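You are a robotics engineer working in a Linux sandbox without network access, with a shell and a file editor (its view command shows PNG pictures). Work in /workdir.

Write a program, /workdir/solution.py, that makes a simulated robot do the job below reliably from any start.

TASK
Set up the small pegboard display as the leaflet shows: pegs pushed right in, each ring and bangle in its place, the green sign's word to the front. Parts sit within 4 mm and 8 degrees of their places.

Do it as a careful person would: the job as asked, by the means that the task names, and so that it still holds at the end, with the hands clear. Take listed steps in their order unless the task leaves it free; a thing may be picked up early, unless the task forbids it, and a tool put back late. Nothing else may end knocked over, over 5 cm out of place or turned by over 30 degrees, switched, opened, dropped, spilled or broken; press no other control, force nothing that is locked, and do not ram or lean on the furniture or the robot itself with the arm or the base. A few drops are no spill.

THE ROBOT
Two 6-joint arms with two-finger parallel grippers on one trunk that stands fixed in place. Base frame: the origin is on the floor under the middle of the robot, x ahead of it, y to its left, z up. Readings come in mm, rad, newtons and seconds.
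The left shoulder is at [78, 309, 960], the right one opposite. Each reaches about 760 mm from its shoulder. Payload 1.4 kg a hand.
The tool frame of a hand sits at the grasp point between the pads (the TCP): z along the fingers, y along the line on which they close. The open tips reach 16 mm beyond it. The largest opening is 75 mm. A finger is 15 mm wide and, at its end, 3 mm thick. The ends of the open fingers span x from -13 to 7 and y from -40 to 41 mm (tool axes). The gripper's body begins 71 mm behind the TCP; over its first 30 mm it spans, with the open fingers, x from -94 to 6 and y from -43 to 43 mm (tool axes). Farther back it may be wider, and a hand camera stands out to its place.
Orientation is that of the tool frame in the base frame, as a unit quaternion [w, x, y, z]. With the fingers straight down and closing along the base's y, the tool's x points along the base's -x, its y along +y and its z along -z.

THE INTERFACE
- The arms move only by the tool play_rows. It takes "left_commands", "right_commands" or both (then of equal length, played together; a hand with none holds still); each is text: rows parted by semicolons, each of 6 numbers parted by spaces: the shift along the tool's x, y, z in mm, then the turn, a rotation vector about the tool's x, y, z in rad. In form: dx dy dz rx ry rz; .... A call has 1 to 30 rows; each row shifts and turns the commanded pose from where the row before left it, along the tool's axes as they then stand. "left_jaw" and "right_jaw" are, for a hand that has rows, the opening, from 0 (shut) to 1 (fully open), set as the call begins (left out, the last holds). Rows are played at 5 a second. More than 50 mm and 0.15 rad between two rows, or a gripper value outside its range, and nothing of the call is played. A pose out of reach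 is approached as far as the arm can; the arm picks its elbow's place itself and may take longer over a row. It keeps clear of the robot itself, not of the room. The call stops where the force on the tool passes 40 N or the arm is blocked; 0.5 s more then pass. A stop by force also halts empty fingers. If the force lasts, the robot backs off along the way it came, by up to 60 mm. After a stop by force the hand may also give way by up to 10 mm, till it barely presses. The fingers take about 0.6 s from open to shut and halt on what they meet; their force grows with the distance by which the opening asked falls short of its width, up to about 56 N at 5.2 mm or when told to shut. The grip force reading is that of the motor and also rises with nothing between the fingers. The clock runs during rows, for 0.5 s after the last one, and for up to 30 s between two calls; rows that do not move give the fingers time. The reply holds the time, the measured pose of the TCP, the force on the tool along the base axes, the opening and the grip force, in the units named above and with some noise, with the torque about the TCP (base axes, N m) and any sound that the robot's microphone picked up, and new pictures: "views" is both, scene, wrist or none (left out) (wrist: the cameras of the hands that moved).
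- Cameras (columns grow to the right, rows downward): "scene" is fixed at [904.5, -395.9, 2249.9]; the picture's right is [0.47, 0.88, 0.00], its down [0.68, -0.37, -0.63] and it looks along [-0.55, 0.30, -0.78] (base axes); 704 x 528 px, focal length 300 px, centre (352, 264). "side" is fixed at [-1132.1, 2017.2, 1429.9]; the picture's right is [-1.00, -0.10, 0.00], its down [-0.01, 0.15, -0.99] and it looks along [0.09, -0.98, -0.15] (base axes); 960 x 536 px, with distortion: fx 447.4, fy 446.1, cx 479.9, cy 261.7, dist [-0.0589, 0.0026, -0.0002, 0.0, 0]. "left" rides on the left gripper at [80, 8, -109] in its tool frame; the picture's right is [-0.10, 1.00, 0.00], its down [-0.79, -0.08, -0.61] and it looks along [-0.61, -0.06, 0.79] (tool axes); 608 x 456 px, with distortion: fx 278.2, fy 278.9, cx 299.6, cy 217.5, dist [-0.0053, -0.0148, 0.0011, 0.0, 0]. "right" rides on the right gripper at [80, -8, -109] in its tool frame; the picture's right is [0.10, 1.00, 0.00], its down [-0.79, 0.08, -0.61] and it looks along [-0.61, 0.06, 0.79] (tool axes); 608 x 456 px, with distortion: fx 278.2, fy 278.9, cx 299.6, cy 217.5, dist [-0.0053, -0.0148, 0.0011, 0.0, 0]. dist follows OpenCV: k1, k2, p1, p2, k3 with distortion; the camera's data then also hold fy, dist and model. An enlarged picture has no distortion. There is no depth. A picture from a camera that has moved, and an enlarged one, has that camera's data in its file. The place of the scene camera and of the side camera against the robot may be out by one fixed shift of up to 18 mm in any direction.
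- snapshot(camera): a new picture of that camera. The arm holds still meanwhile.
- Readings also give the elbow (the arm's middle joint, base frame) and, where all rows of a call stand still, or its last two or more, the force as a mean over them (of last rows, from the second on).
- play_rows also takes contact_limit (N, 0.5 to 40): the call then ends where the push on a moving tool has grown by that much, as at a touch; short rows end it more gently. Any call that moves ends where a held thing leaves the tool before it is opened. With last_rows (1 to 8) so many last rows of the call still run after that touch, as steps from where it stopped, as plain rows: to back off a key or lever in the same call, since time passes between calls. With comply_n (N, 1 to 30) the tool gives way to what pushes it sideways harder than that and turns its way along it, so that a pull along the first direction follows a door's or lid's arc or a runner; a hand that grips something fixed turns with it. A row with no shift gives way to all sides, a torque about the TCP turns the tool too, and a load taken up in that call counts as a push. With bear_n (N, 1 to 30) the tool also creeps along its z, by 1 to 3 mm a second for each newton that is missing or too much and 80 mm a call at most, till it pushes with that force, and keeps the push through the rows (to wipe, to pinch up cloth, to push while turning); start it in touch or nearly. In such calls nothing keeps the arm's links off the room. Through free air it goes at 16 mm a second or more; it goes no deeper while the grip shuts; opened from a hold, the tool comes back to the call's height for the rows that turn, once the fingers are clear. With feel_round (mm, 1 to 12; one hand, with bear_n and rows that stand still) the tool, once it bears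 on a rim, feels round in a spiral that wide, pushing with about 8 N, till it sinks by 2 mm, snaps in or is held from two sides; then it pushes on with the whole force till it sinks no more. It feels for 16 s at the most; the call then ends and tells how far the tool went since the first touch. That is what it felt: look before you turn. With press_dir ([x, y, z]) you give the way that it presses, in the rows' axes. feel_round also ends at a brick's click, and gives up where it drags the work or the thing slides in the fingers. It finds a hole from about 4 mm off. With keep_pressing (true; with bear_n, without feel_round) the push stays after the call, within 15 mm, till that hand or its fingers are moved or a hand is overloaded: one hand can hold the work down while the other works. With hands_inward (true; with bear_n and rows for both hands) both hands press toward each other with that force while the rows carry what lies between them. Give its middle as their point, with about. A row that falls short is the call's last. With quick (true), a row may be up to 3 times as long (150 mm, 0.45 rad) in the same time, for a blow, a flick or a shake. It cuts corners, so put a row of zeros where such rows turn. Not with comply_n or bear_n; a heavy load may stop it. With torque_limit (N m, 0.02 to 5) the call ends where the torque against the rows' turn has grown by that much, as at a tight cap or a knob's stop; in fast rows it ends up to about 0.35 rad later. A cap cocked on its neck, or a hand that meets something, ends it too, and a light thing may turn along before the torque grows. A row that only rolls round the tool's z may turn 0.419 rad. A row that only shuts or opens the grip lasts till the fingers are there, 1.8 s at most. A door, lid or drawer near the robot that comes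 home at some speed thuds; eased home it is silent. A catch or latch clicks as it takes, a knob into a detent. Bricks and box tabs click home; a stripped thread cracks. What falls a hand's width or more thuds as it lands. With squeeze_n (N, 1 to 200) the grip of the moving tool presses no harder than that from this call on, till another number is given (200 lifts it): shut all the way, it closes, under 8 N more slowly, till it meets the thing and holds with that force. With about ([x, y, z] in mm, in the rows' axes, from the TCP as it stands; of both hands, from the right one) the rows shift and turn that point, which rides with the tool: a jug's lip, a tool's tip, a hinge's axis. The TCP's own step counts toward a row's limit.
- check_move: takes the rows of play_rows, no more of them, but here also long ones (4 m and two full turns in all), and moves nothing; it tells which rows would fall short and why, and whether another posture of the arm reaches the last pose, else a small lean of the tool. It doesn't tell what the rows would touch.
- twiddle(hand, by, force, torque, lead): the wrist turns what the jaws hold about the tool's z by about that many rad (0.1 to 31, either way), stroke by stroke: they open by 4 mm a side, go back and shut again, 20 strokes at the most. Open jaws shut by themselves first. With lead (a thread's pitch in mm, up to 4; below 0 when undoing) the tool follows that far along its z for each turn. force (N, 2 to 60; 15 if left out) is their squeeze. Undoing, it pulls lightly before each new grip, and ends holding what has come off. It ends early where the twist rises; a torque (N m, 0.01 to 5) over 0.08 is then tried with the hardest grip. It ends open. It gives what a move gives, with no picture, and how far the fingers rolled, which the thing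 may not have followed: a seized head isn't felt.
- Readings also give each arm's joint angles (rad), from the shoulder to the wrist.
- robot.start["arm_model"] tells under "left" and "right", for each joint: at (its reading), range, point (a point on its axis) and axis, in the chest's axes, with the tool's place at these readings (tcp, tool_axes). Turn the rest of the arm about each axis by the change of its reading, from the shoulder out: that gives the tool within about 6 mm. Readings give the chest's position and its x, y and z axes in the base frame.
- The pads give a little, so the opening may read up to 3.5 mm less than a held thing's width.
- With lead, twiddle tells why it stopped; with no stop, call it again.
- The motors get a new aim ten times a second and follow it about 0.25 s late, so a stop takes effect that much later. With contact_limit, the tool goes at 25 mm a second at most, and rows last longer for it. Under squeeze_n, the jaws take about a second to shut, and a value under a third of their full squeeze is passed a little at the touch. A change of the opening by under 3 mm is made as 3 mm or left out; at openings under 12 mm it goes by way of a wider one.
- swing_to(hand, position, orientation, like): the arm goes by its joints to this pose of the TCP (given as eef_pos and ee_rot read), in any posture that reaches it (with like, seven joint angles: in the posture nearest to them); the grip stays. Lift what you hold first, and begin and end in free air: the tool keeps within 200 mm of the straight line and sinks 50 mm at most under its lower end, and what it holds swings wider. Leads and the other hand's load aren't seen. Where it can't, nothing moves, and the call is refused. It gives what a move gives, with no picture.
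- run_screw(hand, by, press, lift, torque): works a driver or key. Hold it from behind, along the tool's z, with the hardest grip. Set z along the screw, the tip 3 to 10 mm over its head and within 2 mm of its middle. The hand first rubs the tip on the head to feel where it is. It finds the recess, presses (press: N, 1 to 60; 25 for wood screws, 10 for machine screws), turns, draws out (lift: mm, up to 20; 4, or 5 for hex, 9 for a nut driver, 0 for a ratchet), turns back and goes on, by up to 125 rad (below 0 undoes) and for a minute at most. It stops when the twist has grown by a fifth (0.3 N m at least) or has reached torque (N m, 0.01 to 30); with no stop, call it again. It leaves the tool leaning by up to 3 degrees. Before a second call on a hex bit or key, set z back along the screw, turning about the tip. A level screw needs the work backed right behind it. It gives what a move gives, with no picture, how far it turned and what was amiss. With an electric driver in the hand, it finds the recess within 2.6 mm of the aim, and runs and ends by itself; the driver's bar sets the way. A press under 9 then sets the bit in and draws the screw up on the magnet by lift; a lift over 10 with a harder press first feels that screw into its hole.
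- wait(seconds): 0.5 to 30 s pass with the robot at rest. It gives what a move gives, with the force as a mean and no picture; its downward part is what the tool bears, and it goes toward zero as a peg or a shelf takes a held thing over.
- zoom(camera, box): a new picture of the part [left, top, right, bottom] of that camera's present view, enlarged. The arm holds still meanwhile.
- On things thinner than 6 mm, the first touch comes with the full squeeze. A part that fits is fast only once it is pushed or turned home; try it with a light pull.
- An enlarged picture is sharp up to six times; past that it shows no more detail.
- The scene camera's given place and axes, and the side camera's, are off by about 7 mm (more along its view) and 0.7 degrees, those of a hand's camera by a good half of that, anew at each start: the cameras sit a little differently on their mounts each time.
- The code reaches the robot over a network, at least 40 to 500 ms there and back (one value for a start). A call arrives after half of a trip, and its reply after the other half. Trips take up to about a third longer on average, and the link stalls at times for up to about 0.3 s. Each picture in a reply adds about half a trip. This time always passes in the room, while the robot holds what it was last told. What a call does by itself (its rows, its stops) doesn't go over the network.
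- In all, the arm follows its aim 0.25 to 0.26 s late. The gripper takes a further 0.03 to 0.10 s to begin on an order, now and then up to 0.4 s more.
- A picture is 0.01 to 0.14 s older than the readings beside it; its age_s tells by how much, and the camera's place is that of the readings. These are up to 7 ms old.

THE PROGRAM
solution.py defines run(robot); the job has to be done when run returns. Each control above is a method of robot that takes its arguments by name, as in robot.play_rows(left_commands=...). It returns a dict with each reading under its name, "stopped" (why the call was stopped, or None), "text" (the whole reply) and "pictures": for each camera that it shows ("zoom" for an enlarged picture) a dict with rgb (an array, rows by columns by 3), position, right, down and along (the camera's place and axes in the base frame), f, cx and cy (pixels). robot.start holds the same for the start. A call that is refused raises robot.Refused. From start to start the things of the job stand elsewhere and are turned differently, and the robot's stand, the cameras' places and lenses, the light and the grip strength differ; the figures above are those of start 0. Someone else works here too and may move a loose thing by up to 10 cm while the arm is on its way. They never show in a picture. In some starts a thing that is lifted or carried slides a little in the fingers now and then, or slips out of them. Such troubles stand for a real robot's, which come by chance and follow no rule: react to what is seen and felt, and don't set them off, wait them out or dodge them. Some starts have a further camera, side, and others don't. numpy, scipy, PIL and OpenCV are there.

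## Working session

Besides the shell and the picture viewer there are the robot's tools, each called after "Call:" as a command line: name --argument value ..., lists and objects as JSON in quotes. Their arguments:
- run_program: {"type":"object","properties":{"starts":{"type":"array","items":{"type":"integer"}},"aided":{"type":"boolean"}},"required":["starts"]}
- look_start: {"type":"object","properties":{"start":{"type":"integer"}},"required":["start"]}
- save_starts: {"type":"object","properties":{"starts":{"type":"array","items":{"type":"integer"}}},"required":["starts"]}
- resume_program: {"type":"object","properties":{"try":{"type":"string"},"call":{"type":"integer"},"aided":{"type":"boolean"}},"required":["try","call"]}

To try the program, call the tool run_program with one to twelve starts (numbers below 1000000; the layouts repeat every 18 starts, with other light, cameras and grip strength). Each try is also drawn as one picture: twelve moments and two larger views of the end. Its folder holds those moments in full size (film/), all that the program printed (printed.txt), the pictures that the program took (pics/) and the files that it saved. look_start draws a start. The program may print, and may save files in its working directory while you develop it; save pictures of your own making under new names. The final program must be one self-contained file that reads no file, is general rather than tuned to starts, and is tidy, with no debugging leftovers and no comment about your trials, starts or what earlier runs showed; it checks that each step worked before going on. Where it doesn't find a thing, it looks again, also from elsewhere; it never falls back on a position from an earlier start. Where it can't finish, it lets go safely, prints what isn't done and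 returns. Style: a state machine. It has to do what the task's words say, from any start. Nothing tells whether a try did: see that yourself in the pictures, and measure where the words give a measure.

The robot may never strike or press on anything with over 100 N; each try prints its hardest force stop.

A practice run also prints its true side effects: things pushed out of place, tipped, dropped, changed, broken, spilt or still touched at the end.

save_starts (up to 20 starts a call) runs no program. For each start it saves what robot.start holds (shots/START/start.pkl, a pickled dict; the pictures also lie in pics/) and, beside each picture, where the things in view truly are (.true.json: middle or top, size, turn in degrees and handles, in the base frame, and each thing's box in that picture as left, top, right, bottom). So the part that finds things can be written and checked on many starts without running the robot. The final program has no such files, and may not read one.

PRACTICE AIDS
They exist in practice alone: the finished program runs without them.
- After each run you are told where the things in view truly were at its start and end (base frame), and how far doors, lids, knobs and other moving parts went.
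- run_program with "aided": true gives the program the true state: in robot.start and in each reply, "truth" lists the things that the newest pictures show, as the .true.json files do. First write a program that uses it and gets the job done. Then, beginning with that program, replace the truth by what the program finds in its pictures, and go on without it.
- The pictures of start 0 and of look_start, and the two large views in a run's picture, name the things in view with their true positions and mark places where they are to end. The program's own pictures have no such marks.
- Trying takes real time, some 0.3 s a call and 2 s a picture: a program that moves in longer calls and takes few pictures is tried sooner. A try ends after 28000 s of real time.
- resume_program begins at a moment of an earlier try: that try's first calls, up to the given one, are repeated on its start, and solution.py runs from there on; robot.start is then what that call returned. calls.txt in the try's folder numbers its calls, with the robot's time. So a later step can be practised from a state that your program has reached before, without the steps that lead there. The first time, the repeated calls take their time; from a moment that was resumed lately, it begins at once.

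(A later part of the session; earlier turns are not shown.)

View /workdir/tmp/m.jpg

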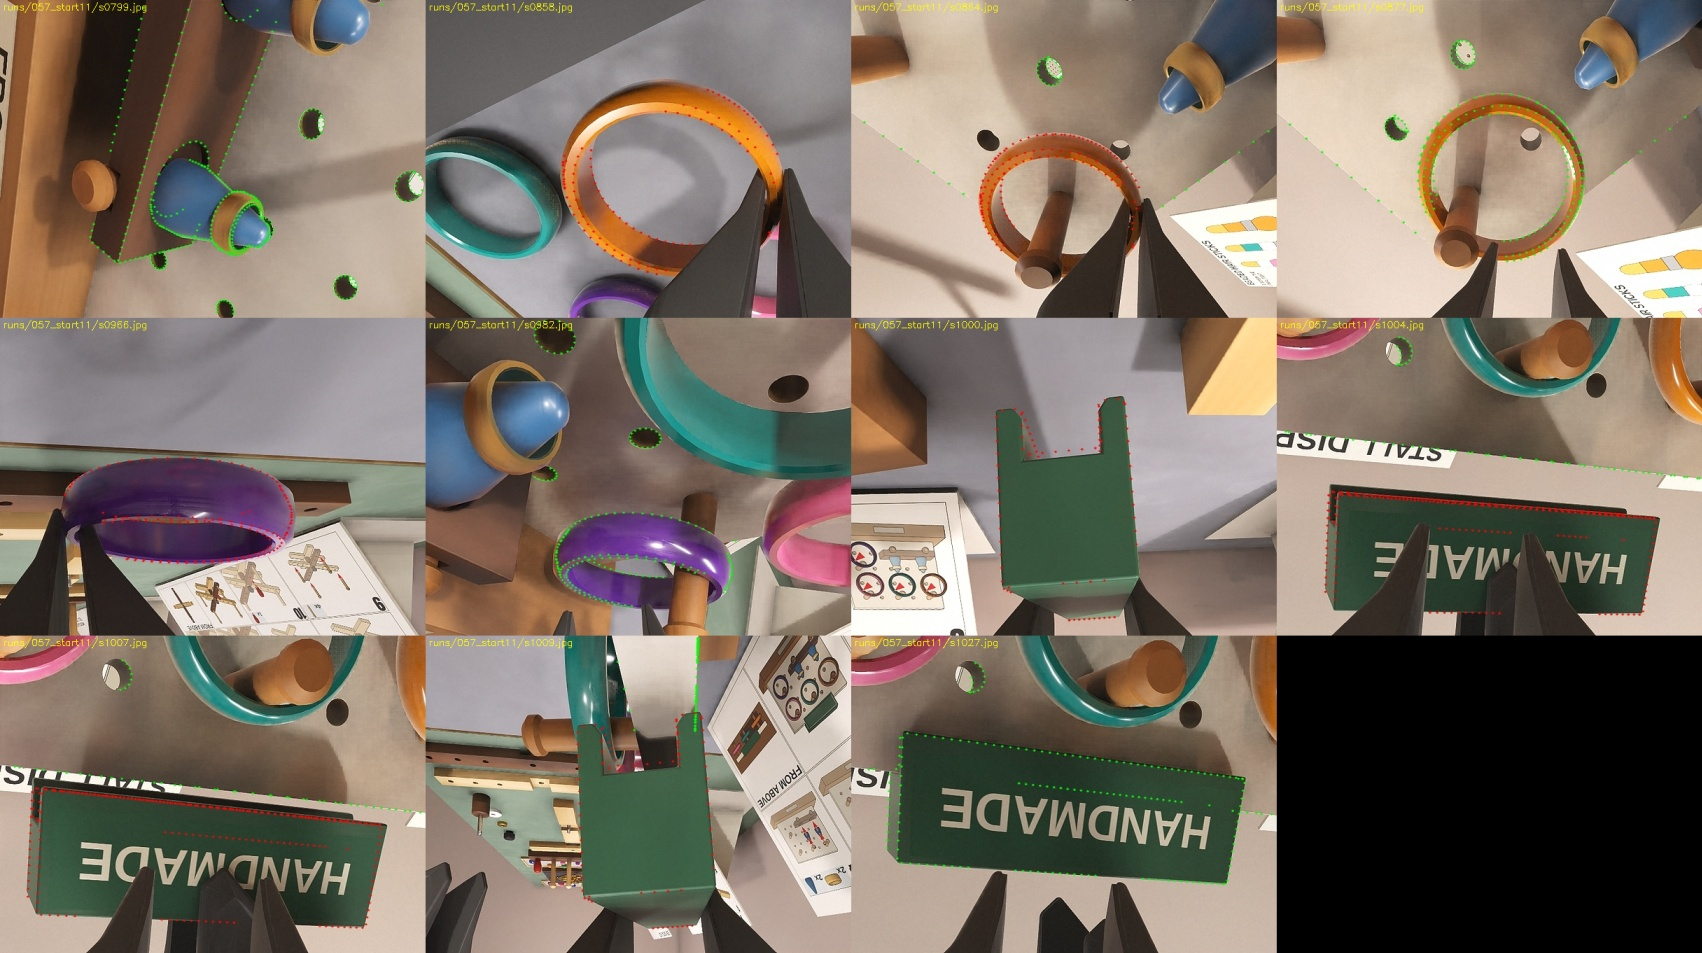

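```bash
cd /workdir; wc -l dev/*.py; cat dev/core.py
```

```text
   296 dev/act.py
   216 dev/cal.py
   578 dev/core.py
   125 dev/dbg.py
   190 dev/find.py
   505 dev/job.py
   551 dev/plan.py
    25 dev/rec.py
   234 dev/see.py
    39 dev/tmplook.py
    17 dev/tmpsurvey.py
    38 dev/tmpx.py
  2814 total
import cv2
import numpy as np
from scipy.optimize import least_squares
from scipy.spatial.transform import Rotation

TABLE = 740.0
UP = np.array([0.0, 0.0, 1.0])


# ---------------------------------------------------------------- geometry

def pose(R=None, p=None):
    T = np.eye(4)
    if R is not None:
        T[:3, :3] = R
    if p is not None:
        T[:3, 3] = p
    return T


def shift(x=0.0, y=0.0, z=0.0):
    return pose(p=[x, y, z])


def rot(vector):
    return cv2.Rodrigues(np.asarray(vector, float))[0]


def log(R):
    return Rotation.from_matrix(R).as_rotvec()


def turn(axis, degrees):
    return pose(rot(np.eye(3)["xyz".index(axis)] * np.radians(degrees)))


def inv(T):
    return np.linalg.inv(T)


def apply(T, points):
    return np.asarray(points, float) @ T[:3, :3].T + T[:3, 3]


def moved(T, by):
    """The pose T shifted along the base axes."""
    return pose(p=by) @ T


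def unit(v):
    return v / np.maximum(np.linalg.norm(v, axis=-1, keepdims=True), 1e-9)


def wrap(angle):
    return (angle + np.pi) % (2 * np.pi) - np.pi


def yaw_of(T):
    return np.degrees(np.arctan2(T[1, 0], T[0, 0]))


def angle_between(a, b):
    return np.degrees(np.arccos(np.clip(unit(a) @ unit(b), -1, 1)))


def hand(heading, pitch, roll=0.0):
    """Tool orientation: fingers leaning by pitch from straight down toward the heading."""
    return turn("z", heading) @ turn("y", 180 - pitch) @ turn("z", roll)


def between(A, B, step=4.0, angle=0.03):
    """Poses on the straight way from A (left out) to B."""
    w, d = log(A[:3, :3].T @ B[:3, :3]), B[:3, 3] - A[:3, 3]
    n = max(1, int(np.ceil(max(np.linalg.norm(d) / step, np.linalg.norm(w) / angle))))
    return [pose(A[:3, :3] @ rot(w * k / n), A[:3, 3] + d * k / n) for k in range(1, n + 1)]


# ---------------------------------------------------------------- kinematics

JOINTS = [0, 1, 3, 4, 5, 6]
LOW = np.array([-2.5, -1.535, 0.30, -1.535, 0.035, -2.059])
HIGH = np.array([2.5, 2.059, 3.054, 1.535, 3.106, 2.059])
SHOULDER, UPPER, FOREARM, CRANK, WRIST, REACH, OFFSET = 20.0, 264.0, 252.2, 0.2402, 74.0, 166.4, 44.0


def chain(base, q):
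    """Joint points, joint axes and tool pose for joint angles q (..., 6) of an arm with this base pose."""
    q = np.asarray(q, float)
    c, s = np.cos(q[..., :1]), np.sin(q[..., :1])
    out, side = np.concatenate([c, s, 0 * c], -1), np.concatenate([-s, c, 0 * c], -1)

    def lean(a):
        return out * np.sin(a)[..., None] + UP * np.cos(a)[..., None]

    a = q[..., 1] + q[..., 2] + q[..., 3]
    shoulder = SHOULDER * out
    elbow = shoulder + UPPER * lean(q[..., 1])
    knuckle = elbow + FOREARM * lean(q[..., 1] + q[..., 2] - CRANK)
    z1, x1 = lean(a), lean(a + np.pi / 2)
    wrist = knuckle + WRIST * z1
    c, s = np.sin(q[..., 4:5]), -np.cos(q[..., 4:5])
    y1, z = side * c + z1 * s, z1 * c - side * s
    c, s = np.cos(q[..., 5:]), np.sin(q[..., 5:])
    x, y = x1 * c + y1 * s, y1 * c - x1 * s
    T = np.zeros(q.shape[:-1] + (4, 4))
    T[..., :3, :] = np.stack([x, y, z, wrist + REACH * z + OFFSET * x], -1)
    T[..., 3, 3] = 1
    points = np.stack([0 * out, shoulder, elbow, knuckle, wrist, wrist], -2)
    return apply(base, points), np.stack([UP + 0 * out, side, side, side, x1, z], -2) @ base[:3, :3].T, base @ T


def forward(base, q):
    return chain(base, q)[2]


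def jacobian(base, q, point=None):
    points, axes, T = chain(base, q)
    point = T[:3, 3] if point is None else point
    return np.vstack([np.cross(axes, point - points).T, axes.T])


def inverse(base, T):
    """Joint angles for tool poses T (..., 4, 4); out of reach they break the elbow's limit."""
    T = inv(base) @ T
    x, z = T[..., :3, 0], T[..., :3, 2]
    w = T[..., :3, 3] - REACH * z - OFFSET * x
    q0 = np.arctan2(w[..., 1], w[..., 0])
    out = np.stack([np.cos(q0), np.sin(q0), 0 * q0], -1)
    side = np.cross(UP, out)
    b = np.arcsin(np.clip(-(z * side).sum(-1), -1, 1))
    a = np.arctan2((z * out).sum(-1), z[..., 2])
    z1 = out * np.sin(a)[..., None] + UP * np.cos(a)[..., None]
    y1 = side * np.cos(b)[..., None] + z1 * np.sin(b)[..., None]
    q5 = np.arctan2((x * y1).sum(-1), (x * np.cross(side, z1)).sum(-1))
    k = w - WRIST * z1
    r, h = (k * out).sum(-1) - SHOULDER, k[..., 2]
    bend = np.arccos(np.clip((r * r + h * h - UPPER ** 2 - FOREARM ** 2) / (2 * UPPER * FOREARM), -1, 1))
    q1 = np.arctan2(r, h) - np.arctan2(FOREARM * np.sin(bend), UPPER + FOREARM * np.cos(bend))
    return np.stack([q0, q1, bend + CRANK, wrap(a - q1 - bend - CRANK), b + np.pi / 2, q5], -1)


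def slack(q):
    """Distance in rad from the nearest joint limit; the stretched elbow counts as one."""
    return np.minimum(q - LOW - [0, 0, 0.15, 0, 0.1, 0], HIGH - q - [0, 0, 0, 0, 0.1, 0]).min(-1)


def gravity(base, q):
    """Torque (N m) of the arm's own weight on each joint."""
    points, axes, T = chain(base, q)
    tool = T[..., :3, 3] - 30 * T[..., :3, 0] - 100 * T[..., :3, 2]
    middles = [(points[..., i, :] + points[..., i + 1, :]) / 2 for i in range(1, 5)] + [tool]
    torque = np.zeros(np.shape(q))
    for last, (mass, middle) in enumerate(zip((1.2, 1.0, 0.45, 0.4, 0.7), middles), 1):
        arm = np.cross(middle[..., None, :] - points, -9.81e-3 * mass * UP)
        torque += (arm * axes).sum(-1) * (np.arange(6) <= last)
    return torque


# ---------------------------------------------------------------- collision model

FIN = np.array([(-3, 12, 4), (2, 12, 4), (-8, 3, 5), (1, 3, 5), (-14, -9, 6), (0, -9, 6), (-22, -22, 7),
                (-2, -22, 7), (-32, -37, 9), (-3, -37, 9), (-50, -53, 11), (-27, -55, 11), (-5, -55, 11),
                (-82, -67, 12), (-62, -65, 12)], float)
PALM = np.array([(x, y, -82, 13) for x in (-82, -58, -32, -7) for y in (-31, 0, 31)]
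                + [(-44, 0, -115, 32), (-44, 0, -150, 32), (-44, 0, -180, 32), (-82, 0, -102, 15),
                   (20, 0, -105, 13), (55, 0, -115, 13), (96, 0, -126, 24)], float)


def hand_balls(gap):
    """Spheres (x, y, z, radius) in the tool frame that stand for the gripper and its camera."""
    fins = [np.c_[FIN[:, 0], s * (gap / 2 + FIN[:, 2] * 0.9 - 2), FIN[:, 1:]] for s in (-1, 1)]
    return np.vstack(fins + [PALM])


def arm_balls(base, q, balls):
    """Centres (..., n, 3) and radii of the arm's spheres together with the tool's spheres."""
    points, axes, T = chain(base, q)
    shoulder, elbow, knuckle, wrist = (points[..., i, :] for i in (1, 2, 3, 4))
    links = ([shoulder + (elbow - shoulder) * t for t in (0.1, 0.4, 0.7, 1.0)]
             + [elbow + (knuckle - elbow) * t for t in (0.25, 0.5, 0.75, 1.0)]
             + [wrist - 62 * axes[..., 4, :], (wrist + knuckle) / 2 - 45 * axes[..., 4, :]])
    tool = np.einsum("...ij,nj->...ni", T[..., :3, :3], balls[:, :3]) + T[..., None, :3, 3]
    return np.concatenate([np.stack(links, -2), tool], -2), np.r_[[45] * 4, [40] * 4, 42, 30, balls[:, 3]]


class Box:
    """A solid box, given by the pose of its middle and its half size."""

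    def __init__(self, T, half):
        self.pose, self.half = T, np.array(half, float)
        span = np.abs(T[:3, :3]) @ self.half
        self.low, self.high = T[:3, 3] - span, T[:3, 3] + span

    def beyond(self, local):
        return np.abs(local) - self.half

    def distance(self, points):
        d = self.beyond((points - self.pose[:3, 3]) @ self.pose[:3, :3])
        return np.linalg.norm(np.maximum(d, 0), axis=-1) + np.minimum(d.max(-1), 0)

    def balls(self, radius):
        """Spheres that fill the solid."""
        radius = min(radius, max(self.half))
        ticks = [np.linspace(-1, 1, int(np.ceil(max(h - radius, 0) * 1.6 / radius)) + 1) * max(h - radius, 0)
                 for h in self.half]
        grid = apply(self.pose, np.stack(np.meshgrid(*ticks), -1).reshape(-1, 3))
        return np.c_[grid, np.full(len(grid), radius)][self.distance(grid) < 0]

    def hides(self, eye, points):
        """Which points have the box between them and the eye."""
        start = apply(inv(self.pose), eye)
        way = apply(inv(self.pose), points) - start
        way = np.where(np.abs(way) < 1e-9, 1e-9, way)
        a, b = (-self.half - start) / way, (self.half - start) / way
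        enter, leave = np.minimum(a, b).max(1), np.maximum(a, b).min(1)
        return (enter < leave) & (leave > 0) & (enter < 0.995)


class Can(Box):
    """A solid cylinder about z."""

    def beyond(self, local):
        return np.stack([np.hypot(local[..., 0], local[..., 1]), np.abs(local[..., 2])], -1) - self.half[1:]


def distances(centres, radii, solids):
    """Least distance of spheres (..., n) from each of the solids (..., k); far ones count as 30 mm away."""
    flat = centres.reshape(-1, len(radii), 3)
    low, high = flat.min(0) - radii[:, None] - 30, flat.max(0) + radii[:, None] + 30
    found = np.full(centres.shape[:-2] + (len(solids),), 30.0)
    for k, solid in enumerate(solids):
        near = np.all((solid.high > low) & (solid.low < high), 1)
        if near.any():
            found[..., k] = (solid.distance(centres[..., near, :]) - radii[near]).min(-1)
< truncated lines 285-334 >
... not None:
            self.way = np.clip(self.way + (q - self.read) / 0.003, -1, 1)
        self.read = q
        self.gap = reply[self.name + "_finger_gap"]
        self.force = np.array(reply.get(self.name + "_mean force", reply[self.name + "_force"]))

    def effort(self, q):
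        """Joint torques (N m) for the forces that the tool is to exert: (point of the tool, force) by name."""
        points, axes, T = chain(self.base, q)
        torque = np.zeros(np.shape(q))
        for point, force in self.forces.values():
            torque += (np.cross((T[..., :3, :3] @ point + T[..., :3, 3])[..., None, :] - points, force) * axes).sum(-1)
        return torque / 1000

    def strain(self, q, way, effort=None):
        """The side of its backlash that each joint lies on, and the torque on it."""
        torque = gravity(self.base, q) - (self.effort(q) if effort is None else effort)
        return np.clip(torque / [0.1, 0.1, 0.1, 0.03, 0.03, 0.03] - way, -1, 1), torque

    def error(self, q, way, effort=None):
        side, torque = self.strain(q, way, effort)
        return self.offset + self.play * side + self.flex * torque

    def aim(self, read):
        """The command under which the joints stay at these readings."""
        return read + self.bias + self.effort(read) / STIFFNESS

    @property
    def lag(self):
        """How far the command lies beyond what holds the joints where they are."""
        return inverse(self.stand, self.command) - self.aim(self.read)

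    @property
    def q(self):
        return self.read + self.error(self.read, self.way)

    @property
    def pose(self):
        return forward(self.base, self.q)

    def to_read(self, q, way=0.0):
        return q - self.error(q, way)

    def solve(self, T):
        return inverse(self.base, T)

    def room(self, q):
        """How far true joint angles q are from the limits, which hold for the readings."""
        return slack(self.to_read(q))

    def clearances(self, q, solids, gap=None, load=None):
        """Distances (mm) of the arm and what it holds from the table, the trunk, its own shoulder and each solid."""
        balls = hand_balls(self.gap if gap is None else gap)
        centres, radii = arm_balls(self.base, q, np.vstack([balls, self.load if load is None else load]))
        table, others = (centres[..., 2] - radii).min(-1) - TABLE + 3, distances(centres, radii, solids)
        centres, radii = arm_balls(self.stand, self.to_read(q), balls)
        own = np.linalg.norm(centres[..., 10:, None, :] - centres[..., None, :2, :], axis=-1) - radii[10:, None] - radii[:2]
        robot = [table, least_distance(centres[..., 4:, :], radii[4:] + 14 * (radii[4:] > 35), TRUNK), own.min((-1, -2))]
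        return np.concatenate([np.stack(robot, -1), others], -1)

    def clearance(self, q, solids, gap=None, load=None):
        return self.clearances(q, solids, gap, load).min(-1)

    def apart(self, q, gap=None, load=None, other=None):
        """Least distance from the other arm."""
        load = self.load if load is None else load
        mine, r = arm_balls(self.base, q, np.vstack([hand_balls(self.gap if gap is None else gap), load]))
        o = self.other
        theirs, s = arm_balls(o.base, o.q if other is None else other, np.vstack([hand_balls(o.gap), o.load]))
        square = (mine ** 2).sum(-1)[..., None] + (theirs ** 2).sum(-1) - 2 * mine @ theirs.T
        return (np.sqrt(np.maximum(square, 0)) - r[:, None] - s).min((-1, -2))

    def route(self, goal, solids, margin=18.0, upright=None):
        """A free way through joint space to the goal, as a list of corners."""
        start = self.q

        def free(q):
            return np.c_[self.clearances(q, solids), self.apart(q) - 15]

        ends = np.array([start, goal])
        near = free(ends) - 2
        if upright is not None:
            least_upright = min(0.9, (forward(self.base, ends)[:, 2, :3] @ upright).min() - 0.05)

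        def advance(a, b):
            """The farthest free point on the straight way from a to b."""
            line = np.linspace(a, b, int(np.abs(b - a).max() / 0.025) + 2)
            for first in range(1, len(line), 24):
                q = line[first:first + 24]
                need = np.minimum(margin, (near + 60 * np.abs(q[:, None] - ends).max(-1, keepdims=True)).min(1))
                barred = np.any(free(q) < need, 1)
                if upright is not None:
                    barred |= forward(self.base, q)[:, 2, :3] @ upright < least_upright
                if barred.any():
                    return line[max(first + barred.argmax() - 3, 0)]
            return b

        def grow(tree, aim):
            way = min(tree, key=lambda w: np.linalg.norm((w[-1] - aim) * SWEEP))
            tree.append(way + [advance(way[-1], aim)])
            return tree[-1]

        def shortened(way):
            """Leaves out the corners that are not needed."""
            if len(way) < 3:
                return way
            k = next(k for k in range(len(way) - 1, 0, -1) if k == 1 or advance(way[0], way[k]) is way[k])
            return way[:1] + shortened(way[k:])

        if advance(start, goal) is goal:
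            return [goal]
        random = np.random.default_rng(self.routes)
        trees, self.routes = [[[start]], [[goal]]], self.routes + 1
        for spread in np.geomspace(0.15, 1.0, 24):
            vias = start + (goal - start) * random.uniform(0, 1, (60, 1)) + random.normal(0, spread, (60, 6))
            shifted = np.tile(forward(self.base, ends), (30, 1, 1))
            shifted[:, :3, 3] += random.normal((-50, 0, 120), 150, (60, 3)) * (spread + 0.15)
            vias = random.permutation(np.vstack([vias, self.solve(shifted)]))
            vias = vias[(self.room(vias) > 0.05) & (free(vias).min(1) > margin + 2)]
            for k, via in enumerate(vias[:30]):
                out = grow(trees[k % 2], via)
                back = grow(trees[1 - k % 2], out[-1])
                if back[-1] is out[-1]:
                    way = (out + back[-2::-1])[::1 - 2 * (k % 2)]
                    halves = [q for a, b in zip(way, way[1:]) for q in (a, (a + b) / 2)]
                    return shortened(halves + [goal])[1:]
            margin = max(margin - 0.5, 10.0)
        raise Trouble("no free way for the %s arm" % self.name)

    def rows(self, commands):
        """Text rows that take the commanded pose through the given commanded joint angles."""
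        text, self.played = [], [self.command]
        for T in forward(self.stand, np.clip(commands, LOW + 0.004, HIGH - 0.004)):
            step = inv(self.command) @ T
            row = np.r_[step[:3, 3].round(3), log(step[:3, :3]).round(6)]
            self.command = self.command @ pose(rot(row[3:]), row[:3])
            self.played.append(self.command)
            text.append(" ".join("%.6f" % v for v in row))
        return "; ".join(text)

    def spaced(self, commands, step, angle=0.12):
        """Commanded joint angles, evenly spaced so that no row is longer than the step."""
        path = [inverse(self.stand, self.command)]
        for q in commands:
            path += list(np.linspace(path[-1], q, int(np.abs(q - path[-1]).max() / 0.01) + 2)[1:])
        path = np.array(path)
        T = forward(self.stand, path)
        travel = np.linalg.norm(np.diff(T[:, :3, 3], axis=0), axis=1) / step
        swing = np.linalg.norm(np.diff(T[:, :3, :3], axis=0), axis=(1, 2)) / np.sqrt(2) / angle
        length = np.r_[0, np.cumsum(np.maximum(np.maximum(travel, swing), np.abs(np.diff(path, axis=0)).max(1) / 0.15))]
        n = max(1, int(np.ceil(length[-1])))
        ticks = np.arange(1, n + 1, dtype=float)
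        if n > 2:
            ticks = np.r_[0.4, ticks[:-1], n - 0.5, n - 0.15, n]
        return np.stack([np.interp(ticks * length[-1] / n, length, path[:, j]) for j in range(6)], -1)

    def send(self, commands, **options):
        """Plays commanded joint angles; tells whether all of them ran."""
        if "jaw" in options:
            options[self.name + "_jaw"] = float(np.clip(options.pop("jaw") / 75.0, 0, 1))
        for first in range(0, len(commands), 30):
            options[self.name + "_commands"] = self.rows(commands[first:first + 30])
            try:
                reply = self.robot.play_rows(**options)
            except self.robot.Refused as refusal:
                self.command = self.played[0]
                raise Trouble("the %s arm refuses: %s" % (self.name, refusal))
            if not self.take(reply):
                return False
        return True

    def take(self, reply):
        self.update(reply)
        self.other.update(reply)
        self.reply = reply
        if reply["stopped"] or "reach" in reply["text"]:
            self.command, self.synchronous = forward(self.stand, self.read), False
            return False
        return True

    def synchronise(self):
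        """After a stop the robot's commanded pose is known only roughly; this sets it to the one that is noted."""
        x, y, z, w = Rotation.from_matrix(self.command[:3, :3]).as_quat()
        try:
            reply = self.robot.swing_to(hand=self.name, position=self.command[:3, 3].tolist(), orientation=[w, x, y, z],
                                        like=self.reply[self.name + "_joint angles"])
        except self.robot.Refused:
            return
        self.synchronous = self.take(reply)

    def lead(self, path):
        """Commands for true joint angles: each joint is led by its friction in the way that it goes."""
        way, last, commands = self.way.copy(), self.q, []
        for q in path:
            way = np.clip(way + (q - last) / 0.003, -1, 1)
            last = q
            commands.append(self.aim(self.to_read(q, way)) + BAND * way)
        return commands, way

    def follow(self, path, step=35.0, learn=0.5, **options):
        """Moves through true joint angles; tells whether it got to the end without a stop."""
        dense = [self.q]
        for q in path:
            dense += list(np.linspace(dense[-1], q, int(np.abs(q - dense[-1]).max() / 0.03) + 2)[1:])
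        commands, way = self.lead(dense[1:])
        before = self.read
        if not self.send(self.spaced(commands, step), **options):
            return False
        sure = (np.abs(way) == 1) & (np.abs(self.read - before) > 0.01)
        self.bias += np.where(sure, learn * (self.lag - BAND * way), 0)
        self.way = np.where(sure, way, self.way)
        return True

    def line(self, goal, step=20.0, **options):
        """Moves the tool straight to a pose."""
        path = self.solve(np.array(between(self.pose, goal, 8.0, 0.05)))
        if self.room(path).min() < min(-0.02, self.room(self.q) - 0.02):
            raise Trouble("the %s arm does not reach" % self.name)
        return self.follow(path, step, **options)

    def go(self, goal, solids, step=40.0, **options):
        """Moves by a free way to a pose or to true joint angles."""
        goal = self.solve(goal) if np.ndim(goal) == 2 else np.asarray(goal, float)
        if self.room(goal) < -0.02:
            raise Trouble("the %s arm does not reach" % self.name)
        self.escape(solids)
        if not self.follow(self.route(goal, solids, **options), step) or self.short_of(forward(self.base, goal)):
            raise Trouble("the %s arm was held up on its way" % self.name)
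        if not self.synchronous and self.clearance(self.q, solids) > 15:
            self.synchronise()

    def short_of(self, goal):
        return np.linalg.norm(self.pose[:3, 3] - goal[:3, 3]) > 28

    def escape(self, solids):
        """Steps straight away from what the arm is touching or nearly touching."""
        for _ in range(4):
            T = self.pose
            ways = unit(np.array([UP, -T[:3, 2], UP - T[:3, 2], (-1, 0, 0), (-1, 0, 1), (0, 1, 1), (0, -1, 1), (1, 0, 1)]))
            q = self.solve(np.array([[moved(T, d * way) for d in (0, 5, 10, 16)] for way in ways]))
            free = np.minimum(self.clearance(q, solids), 12) - 100 * (self.room(q) < min(0, self.room(self.q)) - 0.01)
            k = int(free.sum(1).argmax())
            if free[k, 0] > 3 or free[k, -1] < free[k, 0] + 2 or not self.line(moved(T, 16 * ways[k]), 8.0):
                return

    def rest(self, rows=0, **options):
        """Takes the lead off all joints, so that friction holds the arm where it is, and waits for some rows."""
        return self.send(list(self.spaced([self.aim(self.read)], 10.0)) + [self.aim(self.read)] * rows, **options)

    def settle(self, goal, point=(0, 0, 0), tolerance=0.7, lever=40.0, weights=None, tries=14):
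        """Nudges single joints until a point of the tool is where the goal pose has it."""
        scale = np.diag([1, 1, 1, lever, lever, lever])
        if weights is not None:
            scale[:3, :3] = weights
        extra, misses = np.full(6, -0.002), []
        for _ in range(tries):
            T = self.pose
            here = apply(T, point)
            miss = scale @ np.r_[apply(goal, point) - here, log(goal[:3, :3] @ T[:3, :3].T)]
            misses.append(np.linalg.norm(miss))
            if misses[-1] < tolerance or (len(misses) > 4 and min(misses[-4:]) > max(0.8 * misses[-5], 2.0)):
                break
            rows = scale @ jacobian(self.base, self.q, here)
            choices = []
            for mask in SUBSETS:
                step = np.zeros(6)
                step[mask] = np.linalg.lstsq(rows[:, mask], miss, rcond=None)[0]
                noise = (0.0012 * np.linalg.norm(rows[:, mask])) ** 2
                choices.append((np.sum((miss - rows @ step) ** 2) + 0.5 * noise + 1e3 * step @ step, step))
            step = min(choices, key=lambda c: c[0])[1]
            way, before = np.sign(step), self.read
            backlash = self.error(before, np.where(way == 0, self.way, way)) - self.error(before, self.way)
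            command = self.aim(before + step - backlash) + way * (BAND + extra)
            if not self.send(self.spaced([command], 10.0)):
                return np.inf
            went = (self.read - before) * way
            short = np.abs(step - backlash) - went
            extra += np.where(way != 0, np.clip(np.where(went < 0.0005, 0.002, 0.5 * short), -0.002, 0.003), 0)
            self.bias += np.where((way != 0) & (went > 0.001), 0.25 * (self.lag - BAND * way), 0)
        else:
            T = self.pose
            miss = scale @ np.r_[apply(goal, point) - apply(T, point), log(goal[:3, :3] @ T[:3, :3].T)]
        return np.linalg.norm(miss)

    def grip(self, gap, squeeze=200, rows=5):
        """Sets the fingers while the arm stands still."""
        self.rest(rows, jaw=gap, squeeze_n=squeeze)


SUBSETS = [np.array([bool(n >> j & 1) for j in range(6)]) for n in range(1, 64)]


def camera_pose(picture):
    axes = np.array([picture["right"], picture["down"], picture["along"]]).T
    return pose(Rotation.from_matrix(axes).as_matrix(), picture["position"])
```

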